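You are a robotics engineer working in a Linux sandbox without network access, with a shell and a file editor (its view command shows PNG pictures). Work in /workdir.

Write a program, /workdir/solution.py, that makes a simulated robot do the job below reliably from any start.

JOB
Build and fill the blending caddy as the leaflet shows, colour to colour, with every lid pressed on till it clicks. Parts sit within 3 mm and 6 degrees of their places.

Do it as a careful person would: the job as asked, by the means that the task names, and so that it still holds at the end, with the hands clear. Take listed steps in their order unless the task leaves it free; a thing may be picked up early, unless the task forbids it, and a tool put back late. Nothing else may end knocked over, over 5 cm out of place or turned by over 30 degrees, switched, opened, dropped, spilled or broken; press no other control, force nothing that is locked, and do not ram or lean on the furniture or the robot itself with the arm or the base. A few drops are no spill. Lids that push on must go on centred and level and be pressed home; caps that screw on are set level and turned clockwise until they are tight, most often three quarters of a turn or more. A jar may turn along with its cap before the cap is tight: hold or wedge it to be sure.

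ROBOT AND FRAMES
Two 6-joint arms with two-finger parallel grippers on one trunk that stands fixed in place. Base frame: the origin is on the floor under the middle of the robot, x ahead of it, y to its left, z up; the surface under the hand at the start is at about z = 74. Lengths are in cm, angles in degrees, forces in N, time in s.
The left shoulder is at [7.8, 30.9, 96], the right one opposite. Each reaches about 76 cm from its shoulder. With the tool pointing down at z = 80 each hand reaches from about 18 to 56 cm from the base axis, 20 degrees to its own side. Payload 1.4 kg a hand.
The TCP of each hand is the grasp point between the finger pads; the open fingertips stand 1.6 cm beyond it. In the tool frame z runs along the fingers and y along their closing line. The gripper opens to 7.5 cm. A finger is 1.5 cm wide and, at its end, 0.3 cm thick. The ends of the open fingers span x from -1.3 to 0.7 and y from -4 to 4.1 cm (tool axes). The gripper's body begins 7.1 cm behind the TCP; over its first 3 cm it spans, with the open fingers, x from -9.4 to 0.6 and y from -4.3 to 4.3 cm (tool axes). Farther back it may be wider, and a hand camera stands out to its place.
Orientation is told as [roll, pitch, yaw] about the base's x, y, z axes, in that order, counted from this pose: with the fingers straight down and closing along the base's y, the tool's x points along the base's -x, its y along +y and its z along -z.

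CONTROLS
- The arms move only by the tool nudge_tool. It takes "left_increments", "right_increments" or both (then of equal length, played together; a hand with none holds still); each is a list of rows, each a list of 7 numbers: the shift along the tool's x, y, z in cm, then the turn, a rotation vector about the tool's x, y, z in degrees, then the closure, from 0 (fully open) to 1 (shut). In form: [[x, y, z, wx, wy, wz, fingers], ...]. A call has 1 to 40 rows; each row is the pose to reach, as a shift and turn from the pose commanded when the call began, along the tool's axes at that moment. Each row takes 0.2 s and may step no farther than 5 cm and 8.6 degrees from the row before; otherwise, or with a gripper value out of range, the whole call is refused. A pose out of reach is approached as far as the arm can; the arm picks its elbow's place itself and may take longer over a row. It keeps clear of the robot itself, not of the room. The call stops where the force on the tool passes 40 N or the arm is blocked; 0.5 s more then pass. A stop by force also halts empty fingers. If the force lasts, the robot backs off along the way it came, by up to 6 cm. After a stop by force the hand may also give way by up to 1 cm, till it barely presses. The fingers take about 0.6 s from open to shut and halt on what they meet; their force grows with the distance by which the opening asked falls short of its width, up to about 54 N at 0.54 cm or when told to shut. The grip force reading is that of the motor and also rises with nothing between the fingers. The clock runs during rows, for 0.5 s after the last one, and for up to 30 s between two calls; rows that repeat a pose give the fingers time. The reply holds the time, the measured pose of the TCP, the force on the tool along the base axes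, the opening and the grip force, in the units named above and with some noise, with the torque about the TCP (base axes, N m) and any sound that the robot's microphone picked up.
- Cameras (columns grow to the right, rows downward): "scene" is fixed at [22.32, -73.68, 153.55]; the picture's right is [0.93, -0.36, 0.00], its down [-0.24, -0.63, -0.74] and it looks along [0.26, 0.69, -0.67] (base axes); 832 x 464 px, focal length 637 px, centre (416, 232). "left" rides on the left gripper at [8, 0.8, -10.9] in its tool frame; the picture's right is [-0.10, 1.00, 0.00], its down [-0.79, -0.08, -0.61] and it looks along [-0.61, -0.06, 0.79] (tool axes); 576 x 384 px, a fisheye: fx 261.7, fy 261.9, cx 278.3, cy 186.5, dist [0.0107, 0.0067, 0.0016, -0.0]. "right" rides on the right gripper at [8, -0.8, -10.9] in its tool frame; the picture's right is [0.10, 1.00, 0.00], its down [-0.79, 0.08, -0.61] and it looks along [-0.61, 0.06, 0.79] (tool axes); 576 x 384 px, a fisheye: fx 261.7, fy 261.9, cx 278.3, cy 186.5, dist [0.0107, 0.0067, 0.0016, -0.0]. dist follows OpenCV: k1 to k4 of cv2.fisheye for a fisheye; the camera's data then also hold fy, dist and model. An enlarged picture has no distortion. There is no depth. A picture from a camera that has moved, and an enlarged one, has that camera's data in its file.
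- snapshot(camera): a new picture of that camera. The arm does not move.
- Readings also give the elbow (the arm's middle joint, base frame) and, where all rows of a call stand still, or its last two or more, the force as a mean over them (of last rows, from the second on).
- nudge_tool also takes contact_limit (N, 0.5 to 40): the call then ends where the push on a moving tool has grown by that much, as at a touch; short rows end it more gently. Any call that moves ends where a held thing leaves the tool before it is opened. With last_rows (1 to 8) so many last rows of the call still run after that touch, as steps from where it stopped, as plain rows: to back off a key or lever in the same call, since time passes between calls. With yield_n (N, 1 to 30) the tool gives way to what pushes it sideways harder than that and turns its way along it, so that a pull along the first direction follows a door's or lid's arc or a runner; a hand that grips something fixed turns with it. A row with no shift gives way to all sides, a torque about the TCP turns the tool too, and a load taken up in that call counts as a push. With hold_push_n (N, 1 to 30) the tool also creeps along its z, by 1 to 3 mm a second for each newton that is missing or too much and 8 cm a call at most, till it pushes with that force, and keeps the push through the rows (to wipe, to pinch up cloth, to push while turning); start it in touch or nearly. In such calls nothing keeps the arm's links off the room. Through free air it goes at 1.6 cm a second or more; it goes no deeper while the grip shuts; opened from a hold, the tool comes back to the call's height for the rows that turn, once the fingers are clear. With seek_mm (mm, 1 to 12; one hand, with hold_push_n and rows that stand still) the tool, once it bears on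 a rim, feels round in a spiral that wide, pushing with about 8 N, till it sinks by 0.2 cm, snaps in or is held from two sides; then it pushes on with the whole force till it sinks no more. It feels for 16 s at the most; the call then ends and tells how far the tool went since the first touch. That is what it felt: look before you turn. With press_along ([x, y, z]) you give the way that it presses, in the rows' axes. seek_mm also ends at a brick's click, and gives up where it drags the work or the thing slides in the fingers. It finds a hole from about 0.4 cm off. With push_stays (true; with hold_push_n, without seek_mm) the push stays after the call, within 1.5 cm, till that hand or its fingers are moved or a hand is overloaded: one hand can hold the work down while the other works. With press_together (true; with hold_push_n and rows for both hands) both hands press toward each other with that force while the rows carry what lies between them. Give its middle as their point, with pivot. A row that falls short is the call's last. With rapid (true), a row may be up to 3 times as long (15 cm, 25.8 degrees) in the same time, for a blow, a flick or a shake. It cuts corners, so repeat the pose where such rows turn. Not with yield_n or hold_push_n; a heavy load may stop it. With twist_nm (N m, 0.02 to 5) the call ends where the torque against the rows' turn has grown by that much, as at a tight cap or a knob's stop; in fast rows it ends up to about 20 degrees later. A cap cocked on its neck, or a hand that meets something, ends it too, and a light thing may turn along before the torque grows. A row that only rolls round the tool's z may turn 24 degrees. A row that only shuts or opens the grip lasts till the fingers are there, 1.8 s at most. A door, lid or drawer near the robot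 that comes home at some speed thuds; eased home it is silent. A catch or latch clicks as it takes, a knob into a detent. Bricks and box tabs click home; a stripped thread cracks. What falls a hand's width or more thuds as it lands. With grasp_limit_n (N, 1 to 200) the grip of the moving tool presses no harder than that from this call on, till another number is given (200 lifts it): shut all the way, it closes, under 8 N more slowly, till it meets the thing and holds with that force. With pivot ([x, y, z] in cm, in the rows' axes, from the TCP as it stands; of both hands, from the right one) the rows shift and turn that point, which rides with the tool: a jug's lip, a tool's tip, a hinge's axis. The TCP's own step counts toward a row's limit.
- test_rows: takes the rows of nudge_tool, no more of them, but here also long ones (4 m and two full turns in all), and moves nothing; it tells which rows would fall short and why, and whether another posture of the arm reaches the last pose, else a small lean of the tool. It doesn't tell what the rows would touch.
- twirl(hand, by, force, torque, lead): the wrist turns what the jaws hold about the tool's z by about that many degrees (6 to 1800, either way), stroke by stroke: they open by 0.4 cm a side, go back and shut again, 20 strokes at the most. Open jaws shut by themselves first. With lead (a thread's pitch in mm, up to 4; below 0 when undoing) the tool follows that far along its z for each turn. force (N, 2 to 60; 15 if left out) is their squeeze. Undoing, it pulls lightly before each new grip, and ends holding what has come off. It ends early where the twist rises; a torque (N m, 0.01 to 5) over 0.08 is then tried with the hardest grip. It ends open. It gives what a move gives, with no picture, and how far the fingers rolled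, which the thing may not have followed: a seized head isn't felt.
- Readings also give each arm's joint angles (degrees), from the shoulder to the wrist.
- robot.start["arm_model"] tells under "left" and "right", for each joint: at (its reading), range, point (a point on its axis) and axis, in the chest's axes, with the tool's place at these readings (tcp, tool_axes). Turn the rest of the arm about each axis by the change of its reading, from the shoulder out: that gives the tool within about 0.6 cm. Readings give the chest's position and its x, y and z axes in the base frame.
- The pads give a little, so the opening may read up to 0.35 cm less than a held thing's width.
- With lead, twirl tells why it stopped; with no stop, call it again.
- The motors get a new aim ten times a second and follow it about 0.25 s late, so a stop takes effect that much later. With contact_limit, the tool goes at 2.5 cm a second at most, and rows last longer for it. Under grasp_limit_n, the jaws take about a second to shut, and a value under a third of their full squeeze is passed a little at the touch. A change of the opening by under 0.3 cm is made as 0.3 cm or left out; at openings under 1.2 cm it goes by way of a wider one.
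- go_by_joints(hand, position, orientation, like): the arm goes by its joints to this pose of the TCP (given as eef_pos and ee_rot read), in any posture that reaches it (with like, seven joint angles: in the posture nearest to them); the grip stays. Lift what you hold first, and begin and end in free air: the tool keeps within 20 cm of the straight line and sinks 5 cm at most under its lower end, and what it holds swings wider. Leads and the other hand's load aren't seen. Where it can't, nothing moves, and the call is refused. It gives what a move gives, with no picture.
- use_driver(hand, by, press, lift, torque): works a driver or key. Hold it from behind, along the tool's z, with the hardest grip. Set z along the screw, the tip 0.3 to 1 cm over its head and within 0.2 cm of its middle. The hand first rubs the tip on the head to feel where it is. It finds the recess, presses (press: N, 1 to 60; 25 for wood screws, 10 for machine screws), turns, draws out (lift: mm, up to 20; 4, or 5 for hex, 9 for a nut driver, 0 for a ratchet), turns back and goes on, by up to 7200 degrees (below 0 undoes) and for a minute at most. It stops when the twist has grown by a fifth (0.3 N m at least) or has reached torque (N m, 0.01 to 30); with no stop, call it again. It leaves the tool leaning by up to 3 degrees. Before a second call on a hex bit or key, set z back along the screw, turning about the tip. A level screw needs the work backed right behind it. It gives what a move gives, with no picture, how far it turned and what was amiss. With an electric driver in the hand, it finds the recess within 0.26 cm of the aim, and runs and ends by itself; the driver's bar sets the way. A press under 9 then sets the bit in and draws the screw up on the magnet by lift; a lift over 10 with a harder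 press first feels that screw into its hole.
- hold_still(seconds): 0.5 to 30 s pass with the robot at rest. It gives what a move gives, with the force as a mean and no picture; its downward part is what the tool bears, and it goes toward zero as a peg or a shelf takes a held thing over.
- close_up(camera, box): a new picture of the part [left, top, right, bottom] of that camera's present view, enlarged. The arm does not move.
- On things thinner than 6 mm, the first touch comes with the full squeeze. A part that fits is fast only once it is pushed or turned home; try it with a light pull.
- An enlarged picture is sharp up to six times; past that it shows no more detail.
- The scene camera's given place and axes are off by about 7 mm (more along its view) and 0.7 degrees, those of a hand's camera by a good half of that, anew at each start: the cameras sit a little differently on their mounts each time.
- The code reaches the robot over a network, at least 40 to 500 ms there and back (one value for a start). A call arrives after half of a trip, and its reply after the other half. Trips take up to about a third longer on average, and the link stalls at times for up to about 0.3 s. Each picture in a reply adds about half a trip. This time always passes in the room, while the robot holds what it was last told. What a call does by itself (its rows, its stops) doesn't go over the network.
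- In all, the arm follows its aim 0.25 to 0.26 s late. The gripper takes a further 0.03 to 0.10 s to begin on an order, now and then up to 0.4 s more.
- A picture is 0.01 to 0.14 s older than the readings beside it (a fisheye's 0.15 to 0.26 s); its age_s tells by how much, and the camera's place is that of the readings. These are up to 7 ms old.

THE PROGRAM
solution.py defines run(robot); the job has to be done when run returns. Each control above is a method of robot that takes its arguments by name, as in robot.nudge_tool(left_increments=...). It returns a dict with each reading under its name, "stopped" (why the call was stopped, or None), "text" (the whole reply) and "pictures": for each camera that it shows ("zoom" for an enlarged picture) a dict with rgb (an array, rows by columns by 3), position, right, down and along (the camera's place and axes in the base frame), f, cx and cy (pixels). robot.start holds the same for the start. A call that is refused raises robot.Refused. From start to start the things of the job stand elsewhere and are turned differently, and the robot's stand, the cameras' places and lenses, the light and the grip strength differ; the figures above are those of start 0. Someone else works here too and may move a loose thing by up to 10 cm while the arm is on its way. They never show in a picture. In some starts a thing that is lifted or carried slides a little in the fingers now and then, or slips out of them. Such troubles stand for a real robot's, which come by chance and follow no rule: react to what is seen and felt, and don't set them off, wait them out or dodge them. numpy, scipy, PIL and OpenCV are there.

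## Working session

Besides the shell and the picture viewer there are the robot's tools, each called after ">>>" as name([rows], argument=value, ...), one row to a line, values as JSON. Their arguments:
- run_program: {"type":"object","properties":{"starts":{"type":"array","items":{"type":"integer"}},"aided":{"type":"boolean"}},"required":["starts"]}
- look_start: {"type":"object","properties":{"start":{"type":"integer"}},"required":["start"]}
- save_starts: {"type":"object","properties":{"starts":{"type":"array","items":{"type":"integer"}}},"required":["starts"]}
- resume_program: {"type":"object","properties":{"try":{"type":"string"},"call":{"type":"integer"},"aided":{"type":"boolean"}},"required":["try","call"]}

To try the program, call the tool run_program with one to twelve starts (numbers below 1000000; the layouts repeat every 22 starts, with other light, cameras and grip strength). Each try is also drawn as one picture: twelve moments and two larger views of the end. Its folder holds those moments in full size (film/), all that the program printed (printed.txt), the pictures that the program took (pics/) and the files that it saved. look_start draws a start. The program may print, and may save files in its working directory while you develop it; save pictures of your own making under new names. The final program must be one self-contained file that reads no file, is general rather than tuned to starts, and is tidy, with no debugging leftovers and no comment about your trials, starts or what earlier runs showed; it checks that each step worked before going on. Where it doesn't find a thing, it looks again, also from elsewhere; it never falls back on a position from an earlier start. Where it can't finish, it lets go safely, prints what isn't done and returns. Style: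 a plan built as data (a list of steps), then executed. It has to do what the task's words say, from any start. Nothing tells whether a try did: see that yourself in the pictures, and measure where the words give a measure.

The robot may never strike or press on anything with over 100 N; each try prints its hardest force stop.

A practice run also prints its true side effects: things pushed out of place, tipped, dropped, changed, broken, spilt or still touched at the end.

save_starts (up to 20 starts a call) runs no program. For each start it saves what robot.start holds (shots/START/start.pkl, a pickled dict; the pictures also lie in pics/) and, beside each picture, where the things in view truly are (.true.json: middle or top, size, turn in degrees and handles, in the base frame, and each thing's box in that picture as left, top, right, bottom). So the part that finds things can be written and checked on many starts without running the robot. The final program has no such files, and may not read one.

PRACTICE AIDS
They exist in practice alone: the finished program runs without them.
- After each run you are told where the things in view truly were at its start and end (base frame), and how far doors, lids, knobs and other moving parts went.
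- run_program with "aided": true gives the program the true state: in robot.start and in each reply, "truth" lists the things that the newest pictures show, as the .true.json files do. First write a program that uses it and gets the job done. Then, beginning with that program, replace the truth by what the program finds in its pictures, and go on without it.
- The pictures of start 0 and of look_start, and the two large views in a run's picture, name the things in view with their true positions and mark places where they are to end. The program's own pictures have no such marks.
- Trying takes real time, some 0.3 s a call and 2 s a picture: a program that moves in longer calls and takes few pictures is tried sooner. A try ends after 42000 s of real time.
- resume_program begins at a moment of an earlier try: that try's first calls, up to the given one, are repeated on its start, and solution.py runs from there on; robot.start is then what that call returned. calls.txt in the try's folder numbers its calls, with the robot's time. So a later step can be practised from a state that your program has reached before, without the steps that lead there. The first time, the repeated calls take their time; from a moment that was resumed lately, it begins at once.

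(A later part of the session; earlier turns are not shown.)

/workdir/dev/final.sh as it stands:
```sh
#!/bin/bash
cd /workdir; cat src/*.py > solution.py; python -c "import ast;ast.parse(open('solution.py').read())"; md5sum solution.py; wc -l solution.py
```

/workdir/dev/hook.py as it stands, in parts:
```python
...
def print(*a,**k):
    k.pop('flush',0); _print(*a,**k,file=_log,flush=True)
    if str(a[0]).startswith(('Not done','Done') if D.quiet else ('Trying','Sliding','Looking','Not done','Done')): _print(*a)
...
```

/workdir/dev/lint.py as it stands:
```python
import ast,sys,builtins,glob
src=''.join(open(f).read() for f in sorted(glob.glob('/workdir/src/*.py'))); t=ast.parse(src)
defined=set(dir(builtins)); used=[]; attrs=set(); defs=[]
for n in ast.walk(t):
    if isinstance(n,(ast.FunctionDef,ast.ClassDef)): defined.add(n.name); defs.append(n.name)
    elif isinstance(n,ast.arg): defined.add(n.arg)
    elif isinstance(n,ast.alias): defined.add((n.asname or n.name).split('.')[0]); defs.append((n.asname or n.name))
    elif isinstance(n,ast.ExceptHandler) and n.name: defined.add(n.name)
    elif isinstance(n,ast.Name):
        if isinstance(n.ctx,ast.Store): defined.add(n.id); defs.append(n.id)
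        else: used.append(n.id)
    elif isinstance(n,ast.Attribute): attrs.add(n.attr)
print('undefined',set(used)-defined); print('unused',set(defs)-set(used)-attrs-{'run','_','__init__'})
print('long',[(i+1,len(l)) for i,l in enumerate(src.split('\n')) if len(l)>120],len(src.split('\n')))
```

>>> run_program(starts=[92,113,101], aided=true)

```text
start 92: the program ran to its end; ended at 929 s after 528 calls; force stops 0; side effects: none; picture: runs/051_start92/film.png
truly, at the start (base frame, cm): caddy base middle [49.6, -3.8, 75.0], turned -97.0 degrees; pink ink cube middle [51.5, 36.9, 75.9], turned -68.0 degrees; pink mini blender middle [57.3, -43.5, 80.0], turned -97.0 degrees; orange ink cube middle [38.5, 29.6, 75.9], turned -10.0 degrees; orange mini blender middle [59.1, -29.8, 80.0], turned -97.0 degrees; yellow ink cube middle [41.9, 15.4, 75.9], turned -113.0 degrees; yellow mini blender middle [56.7, -48.1, 80.0], turned -97.0 degrees; teal ink cube middle [44.5, 35.4, 75.9], turned -163.0 degrees; teal mini blender middle [58.5, -34.4, 80.0], turned -97.0 degrees; purple ink cube middle [34.5, 23.9, 75.5], turned 18.0 degrees; purple mini blender middle [57.9, -39.0, 80.0], turned -97.0 degrees; wooden upright middle [49.7, -31.9, 79.3], turned -97.0 degrees; wooden upright middle [48.2, -43.8, 79.3], turned -97.0 degrees; tool rail middle [40.7, -36.7, 76.2], turned -97.0 degrees; pink lid middle [54.1, 15.1, 75.4], turned -130.0 degrees; orange lid middle [37.0, 38.0, 75.1], turned 106.0 degrees
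truly, at the end (base frame, cm): caddy base middle [33.1, -4.2, 75.0], turned -90.0 degrees; pink ink cube middle [51.5, 36.9, 75.9], turned -68.0 degrees; pink mini blender middle [57.3, -43.5, 80.0], turned -97.0 degrees; orange ink cube middle [38.5, 29.6, 75.9], turned -10.0 degrees; orange mini blender middle [59.1, -29.8, 80.0], turned -97.0 degrees; yellow ink cube middle [41.9, 15.4, 75.9], turned -113.0 degrees; yellow mini blender middle [56.7, -48.1, 80.0], turned -97.0 degrees; teal ink cube middle [44.5, 35.4, 75.9], turned -163.0 degrees; teal mini blender middle [58.5, -34.4, 80.0], turned -97.0 degrees; purple ink cube middle [34.5, 23.9, 75.5], turned 18.0 degrees; purple mini blender middle [57.9, -39.0, 80.0], turned -97.0 degrees; wooden upright middle [36.4, -15.4, 79.1], turned 90.0 degrees; wooden upright middle [36.4, 7.0, 79.1], turned -90.0 degrees; tool rail middle [36.3, -4.2, 82.8], turned -90.0 degrees; pink lid middle [54.1, 15.1, 75.4], turned -130.0 degrees; orange lid middle [37.0, 38.0, 75.1], turned 106.0 degrees
Looking blind True
Trying to lay the rail on the uprights: the rail sits awry.
Trying to lay the rail on the uprights: the rail sits awry.
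Trying to lay the rail on the uprights: the second upright is not seen in its place.
Trying to lay the rail on the uprights: the second upright does not go in.
Done: the caddy is built and filled.

start 113: the program ran to its end; ended at 766 s after 384 calls; force stops 0; side effects: none; picture: runs/051_start113/film.png
truly, at the start (base frame, cm): caddy base middle [50.3, 6.2, 75.0], turned 158.0 degrees; pink ink cube middle [43.2, 32.1, 75.9], turned -63.0 degrees; pink mini blender middle [55.0, -29.9, 80.0], turned -103.0 degrees; orange ink cube middle [41.0, 40.7, 75.9], turned -110.0 degrees; orange mini blender middle [58.1, -16.5, 80.0], turned -103.0 degrees; yellow ink cube middle [51.4, 47.1, 75.9], turned -3.0 degrees; yellow mini blender middle [53.9, -34.4, 80.0], turned -103.0 degrees; teal ink cube middle [50.6, 29.3, 75.9], turned 155.0 degrees; teal mini blender middle [57.0, -21.0, 80.0], turned -103.0 degrees; purple ink cube middle [54.8, 39.1, 75.9], turned -21.0 degrees; purple mini blender middle [56.0, -25.5, 80.0], turned -103.0 degrees; wooden upright middle [48.6, -17.6, 79.3], turned -103.0 degrees; wooden upright middle [45.9, -29.3, 79.3], turned -103.0 degrees; tool rail middle [39.1, -21.6, 76.2], turned -103.0 degrees; pink lid middle [35.8, 31.7, 75.4], turned 151.0 degrees; orange lid middle [50.3, 23.5, 75.4], turned 79.0 degrees
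truly, at the end (base frame, cm): caddy base middle [40.1, 6.3, 75.0], turned 139.0 degrees; pink ink cube middle [43.2, 32.1, 75.9], turned -63.0 degrees; pink mini blender middle [55.0, -29.9, 80.0], turned -103.0 degrees; orange ink cube middle [41.0, 40.7, 75.9], turned -110.0 degrees; orange mini blender middle [58.1, -16.5, 80.0], turned -103.0 degrees; yellow ink cube middle [51.4, 47.1, 75.9], turned -3.0 degrees; yellow mini blender middle [53.9, -34.4, 80.0], turned -103.0 degrees; teal ink cube middle [50.6, 29.3, 75.9], turned 155.0 degrees; teal mini blender middle [57.0, -21.0, 80.0], turned -103.0 degrees; purple ink cube middle [54.8, 39.1, 75.9], turned -21.0 degrees; purple mini blender middle [56.0, -25.5, 80.0], turned -103.0 degrees; wooden upright middle [29.5, 11.2, 79.1], turned 139.0 degrees; wooden upright middle [46.4, -3.5, 79.1], turned -41.0 degrees; tool rail middle [38.0, 3.9, 82.8], turned -41.0 degrees; pink lid middle [35.8, 31.7, 75.4], turned 151.0 degrees; orange lid middle [50.3, 23.5, 75.4], turned 79.0 degrees
Looking blind True
Trying to lay the rail on the uprights: the rail sits awry.
Trying to lay the rail on the uprights: the rail sits awry.
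Trying to lay the rail on the uprights: the second upright is not seen in its place.
Done: the caddy is built and filled.

start 101: the program ran to its end; ended at 761 s after 412 calls; force stops 0; side effects: none; picture: runs/051_start101/film.png
truly, at the start (base frame, cm): caddy base middle [37.4, 7.6, 75.0], turned 6.0 degrees; pink ink cube middle [37.4, 35.2, 75.9], turned 105.0 degrees; pink mini blender middle [47.3, -22.3, 80.0], turned -95.0 degrees; orange ink cube middle [23.9, 47.1, 75.6], turned 143.0 degrees; orange mini blender middle [48.5, -8.6, 80.0], turned -95.0 degrees; yellow ink cube middle [31.8, 50.4, 75.9], turned -111.0 degrees; yellow mini blender middle [46.9, -26.9, 80.0], turned -95.0 degrees; teal ink cube middle [25.9, 29.1, 75.9], turned 21.0 degrees; teal mini blender middle [48.1, -13.2, 80.0], turned -95.0 degrees; purple ink cube middle [37.3, 47.5, 75.9], turned 174.0 degrees; purple mini blender middle [47.7, -17.7, 80.0], turned -95.0 degrees; wooden upright middle [39.3, -10.9, 79.3], turned -95.0 degrees; wooden upright middle [38.2, -22.9, 79.3], turned -95.0 degrees; tool rail middle [30.5, -16.2, 76.2], turned -95.0 degrees; pink lid middle [46.3, 42.0, 75.4], turned -119.0 degrees; orange lid middle [40.0, 52.5, 75.3], turned -16.0 degrees
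truly, at the end (base frame, cm): caddy base middle [36.3, 5.3, 75.0], turned -9.0 degrees; pink ink cube middle [37.4, 35.2, 75.9], turned 105.0 degrees; pink mini blender middle [47.3, -22.3, 80.0], turned -95.0 degrees; orange ink cube middle [23.9, 47.1, 75.6], turned 143.0 degrees; orange mini blender middle [48.6, -8.5, 80.0], turned -95.0 degrees; yellow ink cube middle [31.8, 50.4, 75.9], turned -111.0 degrees; yellow mini blender middle [46.9, -26.8, 80.0], turned -95.0 degrees; teal ink cube middle [25.9, 29.1, 75.9], turned 21.0 degrees; teal mini blender middle [48.1, -13.1, 80.0], turned -95.0 degrees; purple ink cube middle [37.3, 47.5, 75.9], turned 174.0 degrees; purple mini blender middle [47.7, -17.7, 80.0], turned -95.0 degrees; wooden upright middle [47.9, 6.8, 79.1], turned -9.0 degrees; wooden upright middle [25.8, 10.4, 79.1], turned -9.0 degrees; tool rail middle [36.8, 8.6, 82.8], turned -9.0 degrees; pink lid middle [46.3, 42.0, 75.4], turned -119.0 degrees; orange lid middle [40.0, 52.5, 75.3], turned -16.0 degrees
Looking blind True
Trying to lay the rail on the uprights: the rail sits awry.
Trying to lay the rail on the uprights: the rail sits awry.
Trying to lay the rail on the uprights: the second upright is not seen in its place.
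Done: the caddy is built and filled.
```

```bash
cd /workdir; awk '/not seen in its place/{p=1} p' runs/051_start92/log.txt | grep -E "^[a-zA-Z]|line|lower|grip" | sed 's/real=.*//; s/\] F .*/]/' | cut -c1-120 | head -32
```

```text
Trying to lay the rail on the uprights: the second upright is not seen in its place.
search second upright t=485 
pick second upright t=504 
   grip set 9.2 cpu 3.3 left pitch 59 width 0.98 open 1.9 cost 7.5 at [ 37.7  -14.87  78.13] tilt 89
insert second upright t=542 
   line [-4.7 4.3 27.6|1.3 2.6 -1.1]  TRUE [-3. -0. 28.] yaw -2 tilt 2
   line [0.6 -2.2 15.9|-0.4 -0.1 -0.1]  TRUE [ 1. -4. 16.] yaw -1 tilt 2
   lower 1.25 of 1.30 [1.2 0.3 12.5|-0.4 -0.8 0.4]
   line [0.7 -1.1 16.2|-0.1 -0.0 -0.1]  TRUE [ 1. -3. 16.] yaw -1 tilt 2
   lower 1.00 of 1.30 [1.5 0.2 10.0|-0.0 -0.3 0.3]
   line [-1.9 -0.0 16.5|-0.2 0.4 0.4]  TRUE [-1. -3. 17.] yaw 0 tilt 2
   lower 1.09 of 1.30 [1.1 1.0 10.9|0.2 -0.7 0.4]
   line [0.5 -0.8 17.5|-0.3 0.3 -0.5]  TRUE [ 1. -4. 18.] yaw -1 tilt 2
   lower 1.04 of 1.30 [1.4 0.2 10.4|-0.0 -0.6 0.2]
   line [0.1 -0.3 17.8|-0.5 -0.0 -0.5]  TRUE [ 0. -4. 19.] yaw -1 tilt 2
   lower 1.01 of 1.30 [1.1 -1.1 10.1|0.1 -0.2 -0.1]
   line [0.7 1.6 18.4|0.1 -0.4 0.6]  TRUE [ 1. -4. 20.] yaw 0 tilt 2
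   lower 0.99 of 1.30 [1.2 0.2 9.9|-0.1 -0.9 0.2]
   line [1.0 -0.2 18.8|0.2 -0.0 0.1]  TRUE [ 1. -7. 20.] yaw -1 tilt 2
   lower 0.89 of 1.30 [1.1 0.0 8.9|0.0 -0.5 0.2]
   line [0.7 -0.1 16.7|0.0 -0.1 -0.2]  TRUE [ 0. -6. 18.] yaw -1 tilt 2
   lower 0.82 of 1.30 [1.5 -0.2 8.2|-0.0 -0.7 0.2]
Trying to lay the rail on the uprights: the second upright does not go in.
lay_down second upright t=734 
   lower 0.75 of 0.00 [1.1 -0.5 7.5|-0.5 -0.2 0.1]
look_over  t=763 
pick second upright t=781 
   grip set 0.6 cpu 4.7 right pitch -0 width 4.39 open 5.8 cost 0.6 at [ 34. -26.  74.] tilt 0
insert second upright t=805 
   line [0.2 -1.5 33.0|0.1 -0.0 -0.6]  TRUE [ 0. -1. 34.] yaw 0 tilt 0
   line [-0.2 -0.3 18.3|0.0 -0.2 -0.1]  TRUE [ 0. -0. 19.] yaw 0 tilt 0
   lower -0.14 of 1.30 [-0.5 -0.3 -1.4|-0.1 -0.2 0.1]
```

```bash
cd /workdir/dev; python lint.py; ./final.sh; cd ..; cp solution.py bak/solution_052.py; cp -r src bak/src_052; grep -n -i -E "truth|debug|pickle|[^_]open\(|hook|trial|start [0-9]" solution.py; diff bak/solution_048.py solution.py | grep -c '^[<>]'; tail -42 solution.py | head -22
```

```text
undefined set()
unused set()
long [] 2160
cc758fa22f65f89473d9a453c52d5e3b  solution.py
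2159 solution.py
76
@dataclass(frozen=True)
class Step:
    words: str
    action: object
    arguments: tuple = ()
    tries: int = 12


PLAN = [
    Step("find the parts", Builder.survey, tries=3),
    Step("draw the base within reach", Builder.draw_base, tries=2),
    *[Step(f"set the {colour} ink cube in its pocket", Builder.add, (f"{colour} cube",)) for colour in COLOURS],
    *[Step(f"press the {colour} lid on", Builder.add, (f"{colour} lid",)) for colour in COLOURS],
    *[Step(f"stand the {nth} upright in its slot", Builder.add, (f"{nth} upright",)) for nth in ("first", "second")],
    Step("look the lids and uprights over", Builder.check_caddy),
    Step("lay the rail on the uprights", Builder.add, ("rail",)),
    *[Step(f"hang the {colour} blender in the rail", Builder.add, (f"{colour} blender",)) for colour in COLOURS],
    Step("look the caddy over", Builder.check_caddy),
]
LAST_STEP = Step("take the hands clear", Builder.stand_clear, tries=4)
```

>>> run_program(starts=[114,115,116,118,119,120,121,122,123,124,135,139], aided=false)

```text
start 114: the program ran to its end; ended at 1771 s after 868 calls; force stops 0; side effects: none; picture: runs/052_start114/film.png
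truly, at the start (base frame, cm): caddy base middle [49.6, -3.8, 75.0], turned -97.0 degrees; pink ink cube middle [51.5, 36.9, 75.9], turned -68.0 degrees; pink mini blender middle [57.3, -43.5, 80.0], turned -97.0 degrees; orange ink cube middle [38.5, 29.6, 75.9], turned -10.0 degrees; orange mini blender middle [59.1, -29.8, 80.0], turned -97.0 degrees; yellow ink cube middle [41.9, 15.4, 75.9], turned -113.0 degrees; yellow mini blender middle [56.7, -48.1, 80.0], turned -97.0 degrees; teal ink cube middle [44.5, 35.4, 75.9], turned -163.0 degrees; teal mini blender middle [58.5, -34.4, 80.0], turned -97.0 degrees; purple ink cube middle [34.5, 23.9, 75.5], turned 18.0 degrees; purple mini blender middle [57.9, -39.0, 80.0], turned -97.0 degrees; wooden upright middle [49.7, -31.9, 79.3], turned -97.0 degrees; wooden upright middle [48.2, -43.8, 79.3], turned -97.0 degrees; tool rail middle [40.7, -36.7, 76.2], turned -97.0 degrees; pink lid middle [54.1, 15.1, 75.4], turned -130.0 degrees; orange lid middle [37.0, 38.0, 75.1], turned 106.0 degrees
truly, at the end (base frame, cm): caddy base middle [32.5, -3.7, 75.0], turned -90.0 degrees; pink ink cube middle [29.6, 4.6, 76.4], turned -90.0 degrees; pink mini blender middle [35.9, 4.8, 81.8], turned -36.0 degrees; orange ink cube middle [29.6, 0.5, 76.4], turned -90.0 degrees; orange mini blender middle [35.9, 0.6, 81.8], turned -58.0 degrees; yellow ink cube middle [29.6, -3.7, 76.4], turned 0.0 degrees; yellow mini blender middle [35.8, -3.7, 81.8], turned -36.0 degrees; teal ink cube middle [29.7, -8.0, 76.4], turned 90.0 degrees; teal mini blender middle [35.9, -7.8, 81.8], turned -58.0 degrees; purple ink cube middle [29.6, -12.2, 76.4], turned 0.0 degrees; purple mini blender middle [36.0, -12.1, 81.8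], turned -67.0 degrees; wooden upright middle [35.9, -14.9, 79.1], turned -90.0 degrees; wooden upright middle [35.8, 7.5, 79.1], turned -90.0 degrees; tool rail middle [35.9, -3.6, 82.8], turned 90.0 degrees; pink lid middle [29.6, 4.6, 77.4], turned 0.0 degrees; orange lid middle [29.6, 0.5, 77.4], turned 0.0 degrees
Done: the caddy is built and filled.

start 115: the program ran to its end; ended at 1636 s after 866 calls; force stops 0; side effects: none; picture: runs/052_start115/film.png
truly, at the start (base frame, cm): caddy base middle [39.7, 11.2, 75.0], turned -86.0 degrees; pink ink cube middle [31.9, 32.1, 75.9], turned -50.0 degrees; pink mini blender middle [45.8, -28.2, 80.0], turned -105.0 degrees; orange ink cube middle [26.3, 43.6, 75.9], turned 69.0 degrees; orange mini blender middle [49.4, -14.9, 80.0], turned -105.0 degrees; yellow ink cube middle [39.6, 35.1, 75.9], turned 71.0 degrees; yellow mini blender middle [44.6, -32.6, 80.0], turned -105.0 degrees; teal ink cube middle [36.6, 51.5, 75.9], turned 101.0 degrees; teal mini blender middle [48.2, -19.3, 80.0], turned -105.0 degrees; purple ink cube middle [35.6, 40.8, 75.9], turned 63.0 degrees; purple mini blender middle [47.0, -23.8, 80.0], turned -105.0 degrees; wooden upright middle [39.9, -15.6, 79.3], turned -105.0 degrees; wooden upright middle [36.8, -27.2, 79.3], turned -105.0 degrees; tool rail middle [30.3, -19.2, 76.2], turned -105.0 degrees; pink lid middle [50.3, 31.7, 75.4], turned -147.0 degrees; orange lid middle [42.5, 27.9, 75.4], turned 84.0 degrees
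truly, at the end (base frame, cm): caddy base middle [29.7, 8.3, 75.0], turned -85.0 degrees; pink ink cube middle [26.2, 16.4, 76.4], turned -86.0 degrees; pink mini blender middle [32.5, 17.1, 81.8], turned -38.0 degrees; orange ink cube middle [26.5, 12.3, 76.4], turned -85.0 degrees; orange mini blender middle [32.7, 12.8, 81.8], turned -85.0 degrees; yellow ink cube middle [26.8, 8.1, 76.4], turned 5.0 degrees; yellow mini blender middle [33.0, 8.7, 81.8], turned -54.0 degrees; teal ink cube middle [27.2, 3.9, 76.4], turned 4.0 degrees; teal mini blender middle [33.2, 4.5, 81.8], turned -62.0 degrees; purple ink cube middle [27.5, -0.3, 76.4], turned -85.0 degrees; purple mini blender middle [33.6, 0.3, 81.8], turned -92.0 degrees; wooden upright middle [32.2, 19.8, 79.1], turned -86.0 degrees; wooden upright middle [33.9, -2.6, 79.1], turned -86.0 degrees; tool rail middle [33.0, 8.7, 82.8], turned -86.0 degrees; pink lid middle [26.2, 16.4, 77.4], turned 94.0 degrees; orange lid middle [26.5, 12.3, 77.4], turned 4.0 degrees
Done: the caddy is built and filled.

start 116: the program ran to its end; ended at 1485 s after 799 calls; force stops 0; side effects: none; picture: runs/052_start116/film.png
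truly, at the start (base frame, cm): caddy base middle [48.7, 11.6, 75.0], turned -90.0 degrees; pink ink cube middle [43.0, 37.3, 75.9], turned -86.0 degrees; pink mini blender middle [51.5, -20.9, 80.0], turned -90.0 degrees; orange ink cube middle [30.1, 49.5, 75.7], turned 121.0 degrees; orange mini blender middle [51.5, -7.1, 80.0], turned -90.0 degrees; yellow ink cube middle [42.0, 31.7, 75.9], turned -83.0 degrees; yellow mini blender middle [51.5, -25.5, 80.0], turned -90.0 degrees; teal ink cube middle [55.9, 35.6, 75.7], turned 45.0 degrees; teal mini blender middle [51.5, -11.7, 80.0], turned -90.0 degrees; purple ink cube middle [40.4, 44.7, 75.9], turned -110.0 degrees; purple mini blender middle [51.5, -16.3, 80.0], turned -90.0 degrees; wooden upright middle [42.5, -10.3, 79.3], turned -90.0 degrees; wooden upright middle [42.5, -22.3, 79.3], turned -90.0 degrees; tool rail middle [34.2, -16.3, 76.2], turned -90.0 degrees; pink lid middle [53.8, 28.9, 75.4], turned 137.0 degrees; orange lid middle [31.5, 27.4, 75.1], turned 166.0 degrees
truly, at the end (base frame, cm): caddy base middle [28.9, 10.6, 75.0], turned -82.0 degrees; pink ink cube middle [24.9, 18.6, 76.4], turned -82.0 degrees; pink mini blender middle [31.1, 19.5, 81.8], turned -38.0 degrees; orange ink cube middle [25.5, 14.4, 76.4], turned 8.0 degrees; orange mini blender middle [31.6, 15.3, 81.8], turned -53.0 degrees; yellow ink cube middle [26.1, 10.3, 76.4], turned -172.0 degrees; yellow mini blender middle [32.2, 11.1, 81.8], turned -30.0 degrees; teal ink cube middle [26.6, 6.0, 76.4], turned -82.0 degrees; teal mini blender middle [32.7, 7.0, 81.8], turned -82.0 degrees; purple ink cube middle [27.3, 1.9, 76.4], turned 98.0 degrees; purple mini blender middle [33.3, 2.8, 81.8],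 turned -83.0 degrees; wooden upright middle [33.8, 0.0, 79.1], turned -82.0 degrees; wooden upright middle [30.7, 22.2, 79.1], turned -82.0 degrees; tool rail middle [32.2, 11.2, 82.8], turned -82.0 degrees; pink lid middle [24.9, 18.6, 77.4], turned -172.0 degrees; orange lid middle [25.5, 14.4, 77.4], turned 7.0 degrees
Done: the caddy is built and filled.

start 118: the program ran to its end; ended at 1466 s after 833 calls; force stops 0; side effects: none; picture: runs/052_start118/film.png
truly, at the start (base frame, cm): caddy base middle [39.8, -1.9, 75.0], turned -164.0 degrees; pink ink cube middle [34.7, 43.4, 75.7], turned -24.0 degrees; pink mini blender middle [45.8, -36.7, 80.0], turned -105.0 degrees; orange ink cube middle [26.9, 38.7, 75.9], turned -66.0 degrees; orange mini blender middle [49.4, -23.3, 80.0], turned -105.0 degrees; yellow ink cube middle [39.8, 40.5, 75.9], turned 89.0 degrees; yellow mini blender middle [44.6, -41.1, 80.0], turned -105.0 degrees; teal ink cube middle [29.9, 21.1, 75.9], turned -96.0 degrees; teal mini blender middle [48.2, -27.8, 80.0], turned -105.0 degrees; purple ink cube middle [28.6, 29.5, 75.9], turned 149.0 degrees; purple mini blender middle [47.0, -32.2, 80.0], turned -105.0 degrees; wooden upright middle [39.9, -24.1, 79.3], turned -105.0 degrees; wooden upright middle [36.7, -35.7, 79.3], turned -105.0 degrees; tool rail middle [30.3, -27.7, 76.2], turned -105.0 degrees; pink lid middle [47.1, 22.0, 75.4], turned -128.0 degrees; orange lid middle [39.4, 18.1, 75.4], turned 4.0 degrees
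truly, at the end (base frame, cm): caddy base middle [35.9, -4.0, 75.0], turned -161.0 degrees; pink ink cube middle [42.9, 1.4, 76.4], turned -161.0 degrees; pink mini blender middle [45.0, -4.2, 81.8], turned -64.0 degrees; orange ink cube middle [38.9, 0.1, 76.4], turned 19.0 degrees; orange mini blender middle [40.9, -5.6, 81.8], turned -64.0 degrees; yellow ink cube middle [35.0, -1.2, 76.4], turned 19.0 degrees; yellow mini blender middle [37.1, -6.9, 81.8], turned -55.0 degrees; teal ink cube middle [31.0, -2.6, 76.4], turned -161.0 degrees; teal mini blender middle [33.0, -8.3, 81.8], turned -57.0 degrees; purple ink cube middle [27.0, -4.0, 76.4], turned 19.0 degrees; purple mini blender middle [29.1, -9.8, 81.8], turned -65.0 degrees; wooden upright middle [26.4, -10.7, 79.1], turned 19.0 degrees; wooden upright middle [47.6, -3.4, 79.1], turned -161.0 degrees; tool rail middle [37.0, -7.0, 82.8], turned -161.0 degrees; pink lid middle [42.9, 1.4, 77.4], turned 109.0 degrees; orange lid middle [38.9, 0.1, 77.4], turned 19.0 degrees
Done: the caddy is built and filled.

start 119: the program ran to its end; ended at 2654 s after 1249 calls; force stops 3, the hardest at 43 N; side effects: none; picture: runs/052_start119/film.png
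truly, at the start (base frame, cm): caddy base middle [50.9, -1.8, 75.0], turned -165.0 degrees; pink ink cube middle [45.4, 17.3, 75.9], turned 2.0 degrees; pink mini blender middle [54.9, -44.1, 80.0], turned -109.0 degrees; orange ink cube middle [43.8, 33.2, 75.9], turned -23.0 degrees; orange mini blender middle [59.3, -31.0, 80.0], turned -109.0 degrees; yellow ink cube middle [60.2, 23.0, 75.5], turned -93.0 degrees; yellow mini blender middle [53.4, -48.4, 80.0], turned -109.0 degrees; teal ink cube middle [38.6, 16.0, 75.9], turned -95.0 degrees; teal mini blender middle [57.9, -35.3, 80.0], turned -109.0 degrees; purple ink cube middle [54.3, 26.4, 75.9], turned 82.0 degrees; purple mini blender middle [56.4, -39.7, 80.0], turned -109.0 degrees; wooden upright middle [49.8, -31.1, 79.3], turned -109.0 degrees; wooden upright middle [45.9, -42.5, 79.3], turned -109.0 degrees; tool rail middle [40.0, -34.1, 76.2], turned -109.0 degrees; pink lid middle [53.7, 12.9, 75.4], turned 172.0 degrees; orange lid middle [59.7, 29.9, 75.2], turned -91.0 degrees
truly, at the end (base frame, cm): caddy base middle [38.3, 0.3, 75.0], turned -178.0 degrees; pink ink cube middle [46.6, 3.5, 76.4], turned 1.0 degrees; pink mini blender middle [54.9, -44.1, 80.0], turned -109.0 degrees; orange ink cube middle [42.4, 3.3, 76.4], turned -178.0 degrees; orange mini blender middle [59.3, -31.0, 80.0], turned -109.0 degrees; yellow ink cube middle [38.2, 3.2, 76.4], turned 92.0 degrees; yellow mini blender middle [53.4, -48.4, 80.0], turned -109.0 degrees; teal ink cube middle [34.0, 3.1, 76.4], turned -88.0 degrees; teal mini blender middle [57.9, -35.3, 80.0], turned -109.0 degrees; purple ink cube middle [29.8, 3.0, 76.4], turned 2.0 degrees; purple mini blender middle [56.4, -39.7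, 80.0], turned -109.0 degrees; wooden upright middle [49.8, -31.1, 79.3], turned -109.0 degrees; wooden upright middle [45.9, -42.5, 79.3], turned -109.0 degrees; tool rail middle [40.0, -34.1, 76.2], turned -109.0 degrees; pink lid middle [46.6, 3.5, 77.4], turned 1.0 degrees; orange lid middle [42.4, 3.3, 77.4], turned -88.0 degrees
d is not seen in the hand.
Trying to press the pink lid on: the pink lid is not seen in the hand.
Trying to press the pink lid on: stopped in row 6 (left hand): the force on the tool changed by as much as was asked; the commanded pose now lies on the row's line, as far along as the tool got.
Trying to press the pink lid on: the pink lid is not seen in the hand.
Trying to press the pink lid on: stopped in row 4 (left hand): the force on the tool changed by as much as was asked; the commanded pose now lies on the row's line, as far along as the tool got.
Trying to press the orange lid on: the orange lid has shifted in the hand.
Trying to press the orange lid on: the orange lid sits awry.
Trying to press the orange lid on: the orange lid is not where it was.
Trying to press the orange lid on: stopped in row 4 (left hand): the force on the tool changed by as much as was asked; the commanded pose now lies on the row's line, as far along as the tool got.
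Trying to press the orange lid on: the fingers stopped at 1.1 cm instead of 3.3.
Trying to press the orange lid on: the orange lid is not where it was.
Trying to press the orange lid on: stopped in row 7 (right hand): the force on the tool changed by as much as was asked; the commanded pose now lies on the row's line, as far along as the tool got.
Trying to press the orange lid on: the orange lid lay where it could not be gripped.
Trying to press the orange lid on: stopped in row 3 (left hand): the force on the tool passed its limit at 43 N (the readings are from after the stop); the commanded pose is now the measured one.
Trying to press the orange lid on: stopped in row 3 (left hand): the force on the tool passed its limit at 41 N (the readings are from after the stop); the commanded pose is now the measured one.
Trying to press the orange lid on: the orange lid has not clicked.
Trying to press the orange lid on: stopped in row 3 (left hand): the force on the tool passed its limit at 41 N (the readings are from after the stop); the commanded pose is now the measured one.
Not done: press the orange lid on; press the yellow lid on; press the teal lid on; press the purple lid on; stand the first upright in its slot; stand the second upright in its slot; look the lids and uprights over; lay the rail on the uprights; hang the pink blender in the rail; hang the orange blender in the rail; hang the yellow blender in the rail; hang the teal blender in the rail; hang the purple blender in the rail; look the caddy over

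start 120: the program ran to its end; ended at 1550 s after 789 calls; force stops 0; side effects: none; picture: runs/052_start120/film.png
truly, at the start (base frame, cm): caddy base middle [49.1, 1.7, 75.0], turned -102.0 degrees; pink ink cube middle [47.9, 24.6, 75.9], turned -100.0 degrees; pink mini blender middle [51.5, -30.9, 80.0], turned -90.0 degrees; orange ink cube middle [43.5, 39.1, 75.9], turned 94.0 degrees; orange mini blender middle [51.5, -17.1, 80.0], turned -90.0 degrees; yellow ink cube middle [53.7, 33.7, 75.9], turned -89.0 degrees; yellow mini blender middle [51.5, -35.5, 80.0], turned -90.0 degrees; teal ink cube middle [40.7, 21.4, 75.9], turned 101.0 degrees; teal mini blender middle [51.5, -21.7, 80.0], turned -90.0 degrees; purple ink cube middle [30.1, 35.2, 75.0], turned -87.0 degrees; purple mini blender middle [51.5, -26.3, 80.0], turned -90.0 degrees; wooden upright middle [42.5, -20.3, 79.3], turned -90.0 degrees; wooden upright middle [42.5, -32.3, 79.3], turned -90.0 degrees; tool rail middle [34.2, -26.3, 76.2], turned -90.0 degrees; pink lid middle [55.6, 19.7, 75.4], turned 126.0 degrees; orange lid middle [36.8, 26.7, 75.4], turned 173.0 degrees
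truly, at the end (base frame, cm): caddy base middle [32.2, 1.0, 75.0], turned -86.0 degrees; pink ink cube middle [28.7, 9.2, 76.4], turned -176.0 degrees; pink mini blender middle [35.0, 9.8, 81.8], turned -49.0 degrees; orange ink cube middle [29.0, 5.0, 76.4], turned 4.0 degrees; orange mini blender middle [35.2, 5.6, 81.8], turned -57.0 degrees; yellow ink cube middle [29.4, 0.8, 76.4], turned -175.0 degrees; yellow mini blender middle [35.5, 1.4, 81.8], turned -38.0 degrees; teal ink cube middle [29.7, -3.5, 76.4], turned 4.0 degrees; teal mini blender middle [35.8, -2.8, 81.8], turned -87.0 degrees; purple ink cube middle [30.0, -7.6, 76.4], turned 95.0 degrees; purple mini blender middle [36.1, -7.1, 81.8], turned -64.0 degrees; wooden upright middle [36.4, -9.9, 79.1], turned -86.0 degrees; wooden upright middle [34.7, 12.4, 79.1], turned -86.0 degrees; tool rail middle [35.5, 1.3, 82.8], turned -86.0 degrees; pink lid middle [28.7, 9.2, 77.4], turned 5.0 degrees; orange lid middle [29.0, 5.0, 77.4], turned 93.0 degrees
Done: the caddy is built and filled.

start 121: the program ran to its end; ended at 1731 s after 808 calls; force stops 0; side effects: none; picture: runs/052_start121/film.png
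truly, at the start (base frame, cm): caddy base middle [49.7, 11.6, 75.0], turned -82.0 degrees; pink ink cube middle [43.0, 37.3, 75.9], turned -86.0 degrees; pink mini blender middle [52.2, -25.4, 80.0], turned -96.0 degrees; orange ink cube middle [31.3, 44.7, 75.9], turned 79.0 degrees; orange mini blender middle [53.5, -11.6, 80.0], turned -96.0 degrees; yellow ink cube middle [54.1, 39.2, 75.9], turned -117.0 degrees; yellow mini blender middle [51.7, -29.9, 80.0], turned -96.0 degrees; teal ink cube middle [35.7, 30.3, 75.9], turned -46.0 degrees; teal mini blender middle [53.1, -16.2, 80.0], turned -96.0 degrees; purple ink cube middle [36.5, 43.4, 75.9], turned 166.0 degrees; purple mini blender middle [52.6, -20.8, 80.0], turned -96.0 degrees; wooden upright middle [44.2, -13.9, 79.3], turned -96.0 degrees; wooden upright middle [43.1, -25.9, 79.3], turned -96.0 degrees; tool rail middle [35.4, -19.1, 76.2], turned -96.0 degrees; pink lid middle [33.8, 36.5, 75.4], turned 126.0 degrees; orange lid middle [30.3, 51.8, 75.2], turned -128.0 degrees
truly, at the end (base frame, cm): caddy base middle [30.0, 7.5, 75.0], turned -85.0 degrees; pink ink cube middle [26.3, 15.6, 76.4], turned -85.0 degrees; pink mini blender middle [32.6, 16.4, 81.8], turned -37.0 degrees; orange ink cube middle [26.7, 11.5, 76.4], turned -85.0 degrees; orange mini blender middle [33.0, 12.2, 81.8], turned -74.0 degrees; yellow ink cube middle [27.2, 7.2, 76.4], turned 95.0 degrees; yellow mini blender middle [33.2, 8.0, 81.8], turned -21.0 degrees; teal ink cube middle [27.5, 3.1, 76.4], turned -175.0 degrees; teal mini blender middle [33.7, 3.8, 81.8], turned -67.0 degrees; purple ink cube middle [27.9, -1.1, 76.4], turned 96.0 degrees; purple mini blender middle [34.1, -0.4, 81.8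], turned -90.0 degrees; wooden upright middle [34.4, -3.3, 79.1], turned -85.0 degrees; wooden upright middle [32.3, 19.0, 79.1], turned -85.0 degrees; tool rail middle [33.3, 7.9, 82.8], turned -85.0 degrees; pink lid middle [26.3, 15.6, 77.4], turned 95.0 degrees; orange lid middle [26.7, 11.5, 77.4], turned 95.0 degrees
Trying to press the teal lid on: stopped in row 25 (left hand): the held thing left the tool; the commanded pose is now the measured one.
Done: the caddy is built and filled.

start 122: the program ran to its end; ended at 1747 s after 1064 calls; force stops 0; side effects: none; picture: runs/052_start122/film.png
truly, at the start (base frame, cm): caddy base middle [45.7, -6.8, 75.0], turned 174.0 degrees; pink ink cube middle [44.6, 35.5, 75.9], turned -75.0 degrees; pink mini blender middle [51.1, -41.0, 80.0], turned -104.0 degrees; orange ink cube middle [32.5, 29.5, 75.9], turned 146.0 degrees; orange mini blender middle [54.5, -27.6, 80.0], turned -104.0 degrees; yellow ink cube middle [55.9, 28.9, 75.9], turned 0.0 degrees; yellow mini blender middle [50.0, -45.4, 80.0], turned -104.0 degrees; teal ink cube middle [31.7, 12.0, 75.6], turned -42.0 degrees; teal mini blender middle [53.4, -32.1, 80.0], turned -104.0 degrees; purple ink cube middle [39.6, 28.5, 75.9], turned -70.0 degrees; purple mini blender middle [52.2, -36.5, 80.0], turned -104.0 degrees; wooden upright middle [45.0, -28.5, 79.3], turned -104.0 degrees; wooden upright middle [42.0, -40.1, 79.3], turned -104.0 degrees; tool rail middle [35.5, -32.3, 76.2], turned -104.0 degrees; pink lid middle [53.2, 13.7, 75.4], turned -65.0 degrees; orange lid middle [44.9, 15.8, 75.4], turned -85.0 degrees
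truly, at the end (base frame, cm): caddy base middle [36.8, -4.9, 75.0], turned -169.0 degrees; pink ink cube middle [44.4, -0.5, 76.4], turned -169.0 degrees; pink mini blender middle [45.8, -6.5, 81.8], turned -62.0 degrees; orange ink cube middle [40.3, -1.3, 76.4], turned 101.0 degrees; orange mini blender middle [41.7, -7.1, 81.8], turned -77.0 degrees; yellow ink cube middle [36.2, -2.1, 76.4], turned -79.0 degrees; yellow mini blender middle [37.4, -8.0, 81.8], turned -37.0 degrees; teal ink cube middle [32.1, -2.8, 76.4], turned -79.0 degrees; teal mini blender middle [33.3, -8.9, 81.8], turned -65.0 degrees; purple ink cube middle [27.9, -3.7, 76.4], turned -169.0 degrees; purple mini blender middle [29.2, -9.7, 81.8], turned -54.0 degrees; wooden upright middle [48.4, -5.9, 79.1], turned -169.0 degrees; wooden upright middle [26.4, -10.3, 79.1], turned 11.0 degrees; tool rail middle [37.5, -8.0, 82.8], turned -169.0 degrees; pink lid middle [44.4, -0.5, 77.4], turned -79.0 degrees; orange lid middle [40.3, -1.3, 77.4], turned -79.0 degrees
Trying to set the yellow ink cube in its pocket: there is no clear way for the arm.
Trying to lay the rail on the uprights: the rail sits awry.
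Done: the caddy is built and filled.

start 123: the program ran to its end; ended at 1512 s after 875 calls; force stops 0; side effects: none; picture: runs/052_start123/film.png
truly, at the start (base frame, cm): caddy base middle [37.4, 7.6, 75.0], turned 6.0 degrees; pink ink cube middle [37.4, 35.2, 75.9], turned 105.0 degrees; pink mini blender middle [47.3, -22.3, 80.0], turned -95.0 degrees; orange ink cube middle [23.9, 47.1, 75.6], turned 143.0 degrees; orange mini blender middle [48.5, -8.6, 80.0], turned -95.0 degrees; yellow ink cube middle [31.8, 50.4, 75.9], turned -111.0 degrees; yellow mini blender middle [46.9, -26.9, 80.0], turned -95.0 degrees; teal ink cube middle [25.9, 29.1, 75.9], turned 21.0 degrees; teal mini blender middle [48.1, -13.2, 80.0], turned -95.0 degrees; purple ink cube middle [37.3, 47.5, 75.9], turned 174.0 degrees; purple mini blender middle [47.7, -17.7, 80.0], turned -95.0 degrees; wooden upright middle [39.3, -10.9, 79.3], turned -95.0 degrees; wooden upright middle [38.2, -22.9, 79.3], turned -95.0 degrees; tool rail middle [30.5, -16.2, 76.2], turned -95.0 degrees; pink lid middle [46.3, 42.0, 75.4], turned -119.0 degrees; orange lid middle [40.0, 52.5, 75.3], turned -16.0 degrees
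truly, at the end (base frame, cm): caddy base middle [36.5, 5.9, 75.0], turned -11.0 degrees; pink ink cube middle [27.6, 4.7, 76.4], turned 79.0 degrees; pink mini blender middle [28.8, 10.9, 81.8], turned -32.0 degrees; orange ink cube middle [31.8, 3.9, 76.4], turned 78.0 degrees; orange mini blender middle [33.1, 10.1, 81.8], turned -70.0 degrees; yellow ink cube middle [35.8, 3.1, 76.4], turned 169.0 degrees; yellow mini blender middle [37.0, 9.3, 81.8], turned -47.0 degrees; teal ink cube middle [40.0, 2.2, 76.4], turned -11.0 degrees; teal mini blender middle [41.2, 8.5, 81.8], turned -47.0 degrees; purple ink cube middle [44.2, 1.4, 76.4], turned 169.0 degrees; purple mini blender middle [45.3, 7.7, 81.8], turned -84.0 degrees; wooden upright middle [48.1, 7.0, 79.1], turned -11.0 degrees; wooden upright middle [26.1, 11.3, 79.1], turned -11.0 degrees; tool rail middle [37.1, 9.2, 82.8], turned -11.0 degrees; pink lid middle [27.6, 4.7, 77.4], turned 169.0 degrees; orange lid middle [31.8, 3.9, 77.4], turned -102.0 degrees
Done: the caddy is built and filled.

start 124: the program ran to its end; ended at 1727 s after 882 calls; force stops 0; side effects: none; picture: runs/052_start124/film.png
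truly, at the start (base frame, cm): caddy base middle [44.3, 12.6, 75.0], turned -88.0 degrees; pink ink cube middle [43.0, 37.3, 75.9], turned -86.0 degrees; pink mini blender middle [49.2, -26.5, 80.0], turned -109.0 degrees; orange ink cube middle [28.5, 42.7, 75.0], turned 134.0 degrees; orange mini blender middle [53.6, -13.4, 80.0], turned -109.0 degrees; yellow ink cube middle [50.0, 37.1, 75.9], turned 23.0 degrees; yellow mini blender middle [47.7, -30.8, 80.0], turned -109.0 degrees; teal ink cube middle [37.1, 32.0, 75.9], turned 118.0 degrees; teal mini blender middle [52.2, -17.8, 80.0], turned -109.0 degrees; purple ink cube middle [36.3, 43.1, 75.9], turned 59.0 degrees; purple mini blender middle [50.7, -22.1, 80.0], turned -109.0 degrees; wooden upright middle [44.1, -13.6, 79.3], turned -109.0 degrees; wooden upright middle [40.2, -24.9, 79.3], turned -109.0 degrees; tool rail middle [34.3, -16.6, 76.2], turned -109.0 degrees; pink lid middle [48.6, 29.0, 75.4], turned 19.0 degrees; orange lid middle [43.0, 31.3, 75.4], turned -87.0 degrees
truly, at the end (base frame, cm): caddy base middle [27.6, 8.8, 75.0], turned -91.0 degrees; pink ink cube middle [24.9, 17.3, 76.4], turned -91.0 degrees; pink mini blender middle [31.1, 17.2, 81.8], turned -32.0 degrees; orange ink cube middle [24.7, 13.0, 76.4], turned 89.0 degrees; orange mini blender middle [31.0, 13.1, 81.8], turned -85.0 degrees; yellow ink cube middle [24.6, 8.8, 76.4], turned -1.0 degrees; yellow mini blender middle [30.9, 8.8, 81.8], turned -63.0 degrees; teal ink cube middle [24.7, 4.6, 76.4], turned -1.0 degrees; teal mini blender middle [30.8, 4.6, 81.8], turned -71.0 degrees; purple ink cube middle [24.6, 0.4, 76.4], turned -91.0 degrees; purple mini blender middle [30.7, 0.4, 81.8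], turned -69.0 degrees; wooden upright middle [30.7, -2.4, 79.1], turned -91.0 degrees; wooden upright middle [31.2, 19.9, 79.1], turned -91.0 degrees; tool rail middle [31.0, 8.8, 82.8], turned -91.0 degrees; pink lid middle [24.9, 17.3, 77.4], turned -1.0 degrees; orange lid middle [24.7, 13.0, 77.4], turned -91.0 degrees
Trying to set the orange ink cube in its pocket: stopped in row 13 (left hand): the held thing left the tool; the commanded pose is now the measured one.
Trying to stand the second upright in its slot: the base is not where it was.
Done: the caddy is built and filled.

start 135: the program ran to its end; ended at 1651 s after 948 calls; force stops 0; side effects: none; picture: runs/052_start135/film.png
truly, at the start (base frame, cm): caddy base middle [50.3, 6.2, 75.0], turned 158.0 degrees; pink ink cube middle [43.2, 32.1, 75.9], turned -63.0 degrees; pink mini blender middle [55.0, -29.9, 80.0], turned -103.0 degrees; orange ink cube middle [41.0, 40.7, 75.9], turned -110.0 degrees; orange mini blender middle [58.1, -16.5, 80.0], turned -103.0 degrees; yellow ink cube middle [51.4, 47.1, 75.9], turned -3.0 degrees; yellow mini blender middle [53.9, -34.4, 80.0], turned -103.0 degrees; teal ink cube middle [50.6, 29.3, 75.9], turned 155.0 degrees; teal mini blender middle [57.0, -21.0, 80.0], turned -103.0 degrees; purple ink cube middle [54.8, 39.1, 75.9], turned -21.0 degrees; purple mini blender middle [56.0, -25.5, 80.0], turned -103.0 degrees; wooden upright middle [48.6, -17.6, 79.3], turned -103.0 degrees; wooden upright middle [45.9, -29.3, 79.3], turned -103.0 degrees; tool rail middle [39.1, -21.6, 76.2], turned -103.0 degrees; pink lid middle [35.8, 31.7, 75.4], turned 151.0 degrees; orange lid middle [50.3, 23.5, 75.4], turned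 79.0 degrees
truly, at the end (base frame, cm): caddy base middle [40.1, 7.3, 75.0], turned 139.0 degrees; pink ink cube middle [48.5, 4.1, 76.4], turned -130.0 degrees; pink mini blender middle [44.5, -0.5, 81.8], turned -80.0 degrees; orange ink cube middle [45.2, 6.7, 76.4], turned -131.0 degrees; orange mini blender middle [41.3, 2.2, 81.8], turned -124.0 degrees; yellow ink cube middle [42.1, 9.5, 76.4], turned -41.0 degrees; yellow mini blender middle [38.2, 4.9, 81.8], turned -34.0 degrees; teal ink cube middle [38.9, 12.2, 76.4], turned 49.0 degrees; teal mini blender middle [34.9, 7.7, 81.8], turned -79.0 degrees; purple ink cube middle [35.7, 15.0, 76.4], turned -41.0 degrees; purple mini blender middle [31.8, 10.3, 81.8], turned -50.0 degrees; wooden upright middle [46.5, -2.4, 79.1], turned -41.0 degrees; wooden upright middle [29.5, 12.1, 79.1], turned -41.0 degrees; tool rail middle [38.1, 4.8, 82.8], turned 139.0 degrees; pink lid middle [48.5, 4.1, 77.4], turned 50.0 degrees; orange lid middle [45.2, 6.7, 77.4], turned 49.0 degrees
Trying to set the teal ink cube in its pocket: the teal cube is not where it was.
Trying to press the pink lid on: the pink lid has not clicked.
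Done: the caddy is built and filled.

start 139: the program ran to its end; ended at 1711 s after 895 calls; force stops 0; side effects: none; picture: runs/052_start139/film.png
truly, at the start (base frame, cm): caddy base middle [47.3, 7.2, 75.0], turned -92.0 degrees; pink ink cube middle [53.3, 48.5, 75.8], turned 39.0 degrees; pink mini blender middle [52.5, -33.8, 80.0], turned -104.0 degrees; orange ink cube middle [36.6, 39.2, 75.9], turned 45.0 degrees; orange mini blender middle [56.0, -20.4, 80.0], turned -104.0 degrees; yellow ink cube middle [51.0, 38.3, 75.9], turned -86.0 degrees; yellow mini blender middle [51.4, -38.3, 80.0], turned -104.0 degrees; teal ink cube middle [30.9, 22.8, 75.8], turned 44.0 degrees; teal mini blender middle [54.8, -24.9, 80.0], turned -104.0 degrees; purple ink cube middle [28.0, 39.0, 75.0], turned -102.0 degrees; purple mini blender middle [53.7, -29.4, 80.0], turned -104.0 degrees; wooden upright middle [46.4, -21.3, 79.3], turned -104.0 degrees; wooden upright middle [43.5, -32.9, 79.3], turned -104.0 degrees; tool rail middle [36.9, -25.1, 76.2], turned -104.0 degrees; pink lid middle [54.3, 27.2, 75.4], turned -97.0 degrees; orange lid middle [43.5, 26.0, 75.4], turned -85.0 degrees
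truly, at the end (base frame, cm): caddy base middle [32.9, 2.1, 75.0], turned -72.0 degrees; pink ink cube middle [27.5, 9.1, 76.4], turned -72.0 degrees; pink mini blender middle [33.5, 11.2, 81.8], turned -57.0 degrees; orange ink cube middle [28.8, 5.2, 76.4], turned -72.0 degrees; orange mini blender middle [34.8, 7.1, 81.8], turned -72.0 degrees; yellow ink cube middle [30.2, 1.1, 76.4], turned -162.0 degrees; yellow mini blender middle [36.0, 3.2, 81.8], turned -40.0 degrees; teal ink cube middle [31.5, -2.9, 76.4], turned 19.0 degrees; teal mini blender middle [37.3, -0.7, 81.8], turned -80.0 degrees; purple ink cube middle [32.8, -6.9, 76.4], turned -72.0 degrees; purple mini blender middle [38.7, -4.9, 81.8], turned -64.0 degrees; wooden upright middle [32.5, 13.8, 79.1], turned -72.0 degrees; wooden upright middle [39.6, -7.5, 79.1], turned -72.0 degrees; tool rail middle [36.0, 3.1, 82.8], turned -72.0 degrees; pink lid middle [27.5, 9.1, 77.4], turned -72.0 degrees; orange lid middle [28.8, 5.2, 77.4], turned -162.0 degrees
Trying to press the teal lid on: the teal lid is not seen in the hand.
Trying to press the teal lid on: the teal lid is not seen in the hand.
Done: the caddy is built and filled.
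```

```bash
cd /workdir; cut -c1-125 runs/052_start119/printed.txt | head -14; cat > dev/seq.py <<'E'
import sys,glob,cv2,numpy as np,os
d,k0,k1=sys.argv[1],int(sys.argv[2]),int(sys.argv[3]); size=int(sys.argv[4]) if len(sys.argv)>4 else 225
d=f'/workdir/runs/{d}'
C=[(int(l.split()[0]),float(l.split()[1])) for l in open(d+'/calls.txt') if 'close_up' in l]
fs=sorted(glob.glob(d+'/pics/*zoom*.png'),key=lambda p:int(os.path.basename(p).split('_')[0]))
ims=[]
for k,(f,(n,t)) in list(enumerate(zip(fs,C)))[k0:k1]:
    im=cv2.resize(cv2.imread(f),(size,size),interpolation=cv2.INTER_AREA); cv2.putText(im,f'{k} p{os.path.basename(f)[:-9]} {t:.0f}s',(4,16),0,.5,(0,255,255),2); ims.append(im)
k=1800//size
while len(ims)%k: ims.append(ims[0]*0)
cv2.imwrite('/workdir/dev/t2.png',np.vstack([np.hstack(ims[j:j+k]) for j in range(0,len(ims),k)])); print(len(fs),len(C))
E
python dev/seq.py 052_start119 42 82
```

```text
Trying to find the parts: the fingers are not seen clearly.
Sliding the base: stopped in row 6 (left hand): the force on the tool changed by as much as was asked; the commanded pose now
Trying to set the pink ink cube in its pocket: the pink cube is not seen in the hand.
Trying to set the pink ink cube in its pocket: the pink cube is not seen in the hand.
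Trying to set the pink ink cube in its pocket: stopped in row 4 (left hand): the force on the tool changed by as much as was 
Trying to set the orange ink cube in its pocket: the orange cube is not seen in the hand.
Trying to set the orange ink cube in its pocket: the orange cube has shifted in the hand.
Trying to set the orange ink cube in its pocket: stopped in row 3 (left hand): the force on the tool changed by as much as wa
Trying to set the orange ink cube in its pocket: the orange cube has shifted in the hand.
Trying to set the yellow ink cube in its pocket: the yellow cube has shifted in the hand.
Trying to set the yellow ink cube in its pocket: the yellow cube is not seen in the hand.
Trying to set the yellow ink cube in its pocket: there is no clear way for the arm.
Trying to set the teal ink cube in its pocket: the teal cube is not seen in the hand.
Trying to set the teal ink cube in its pocket: the teal cube is not seen in the hand.
240 240
```

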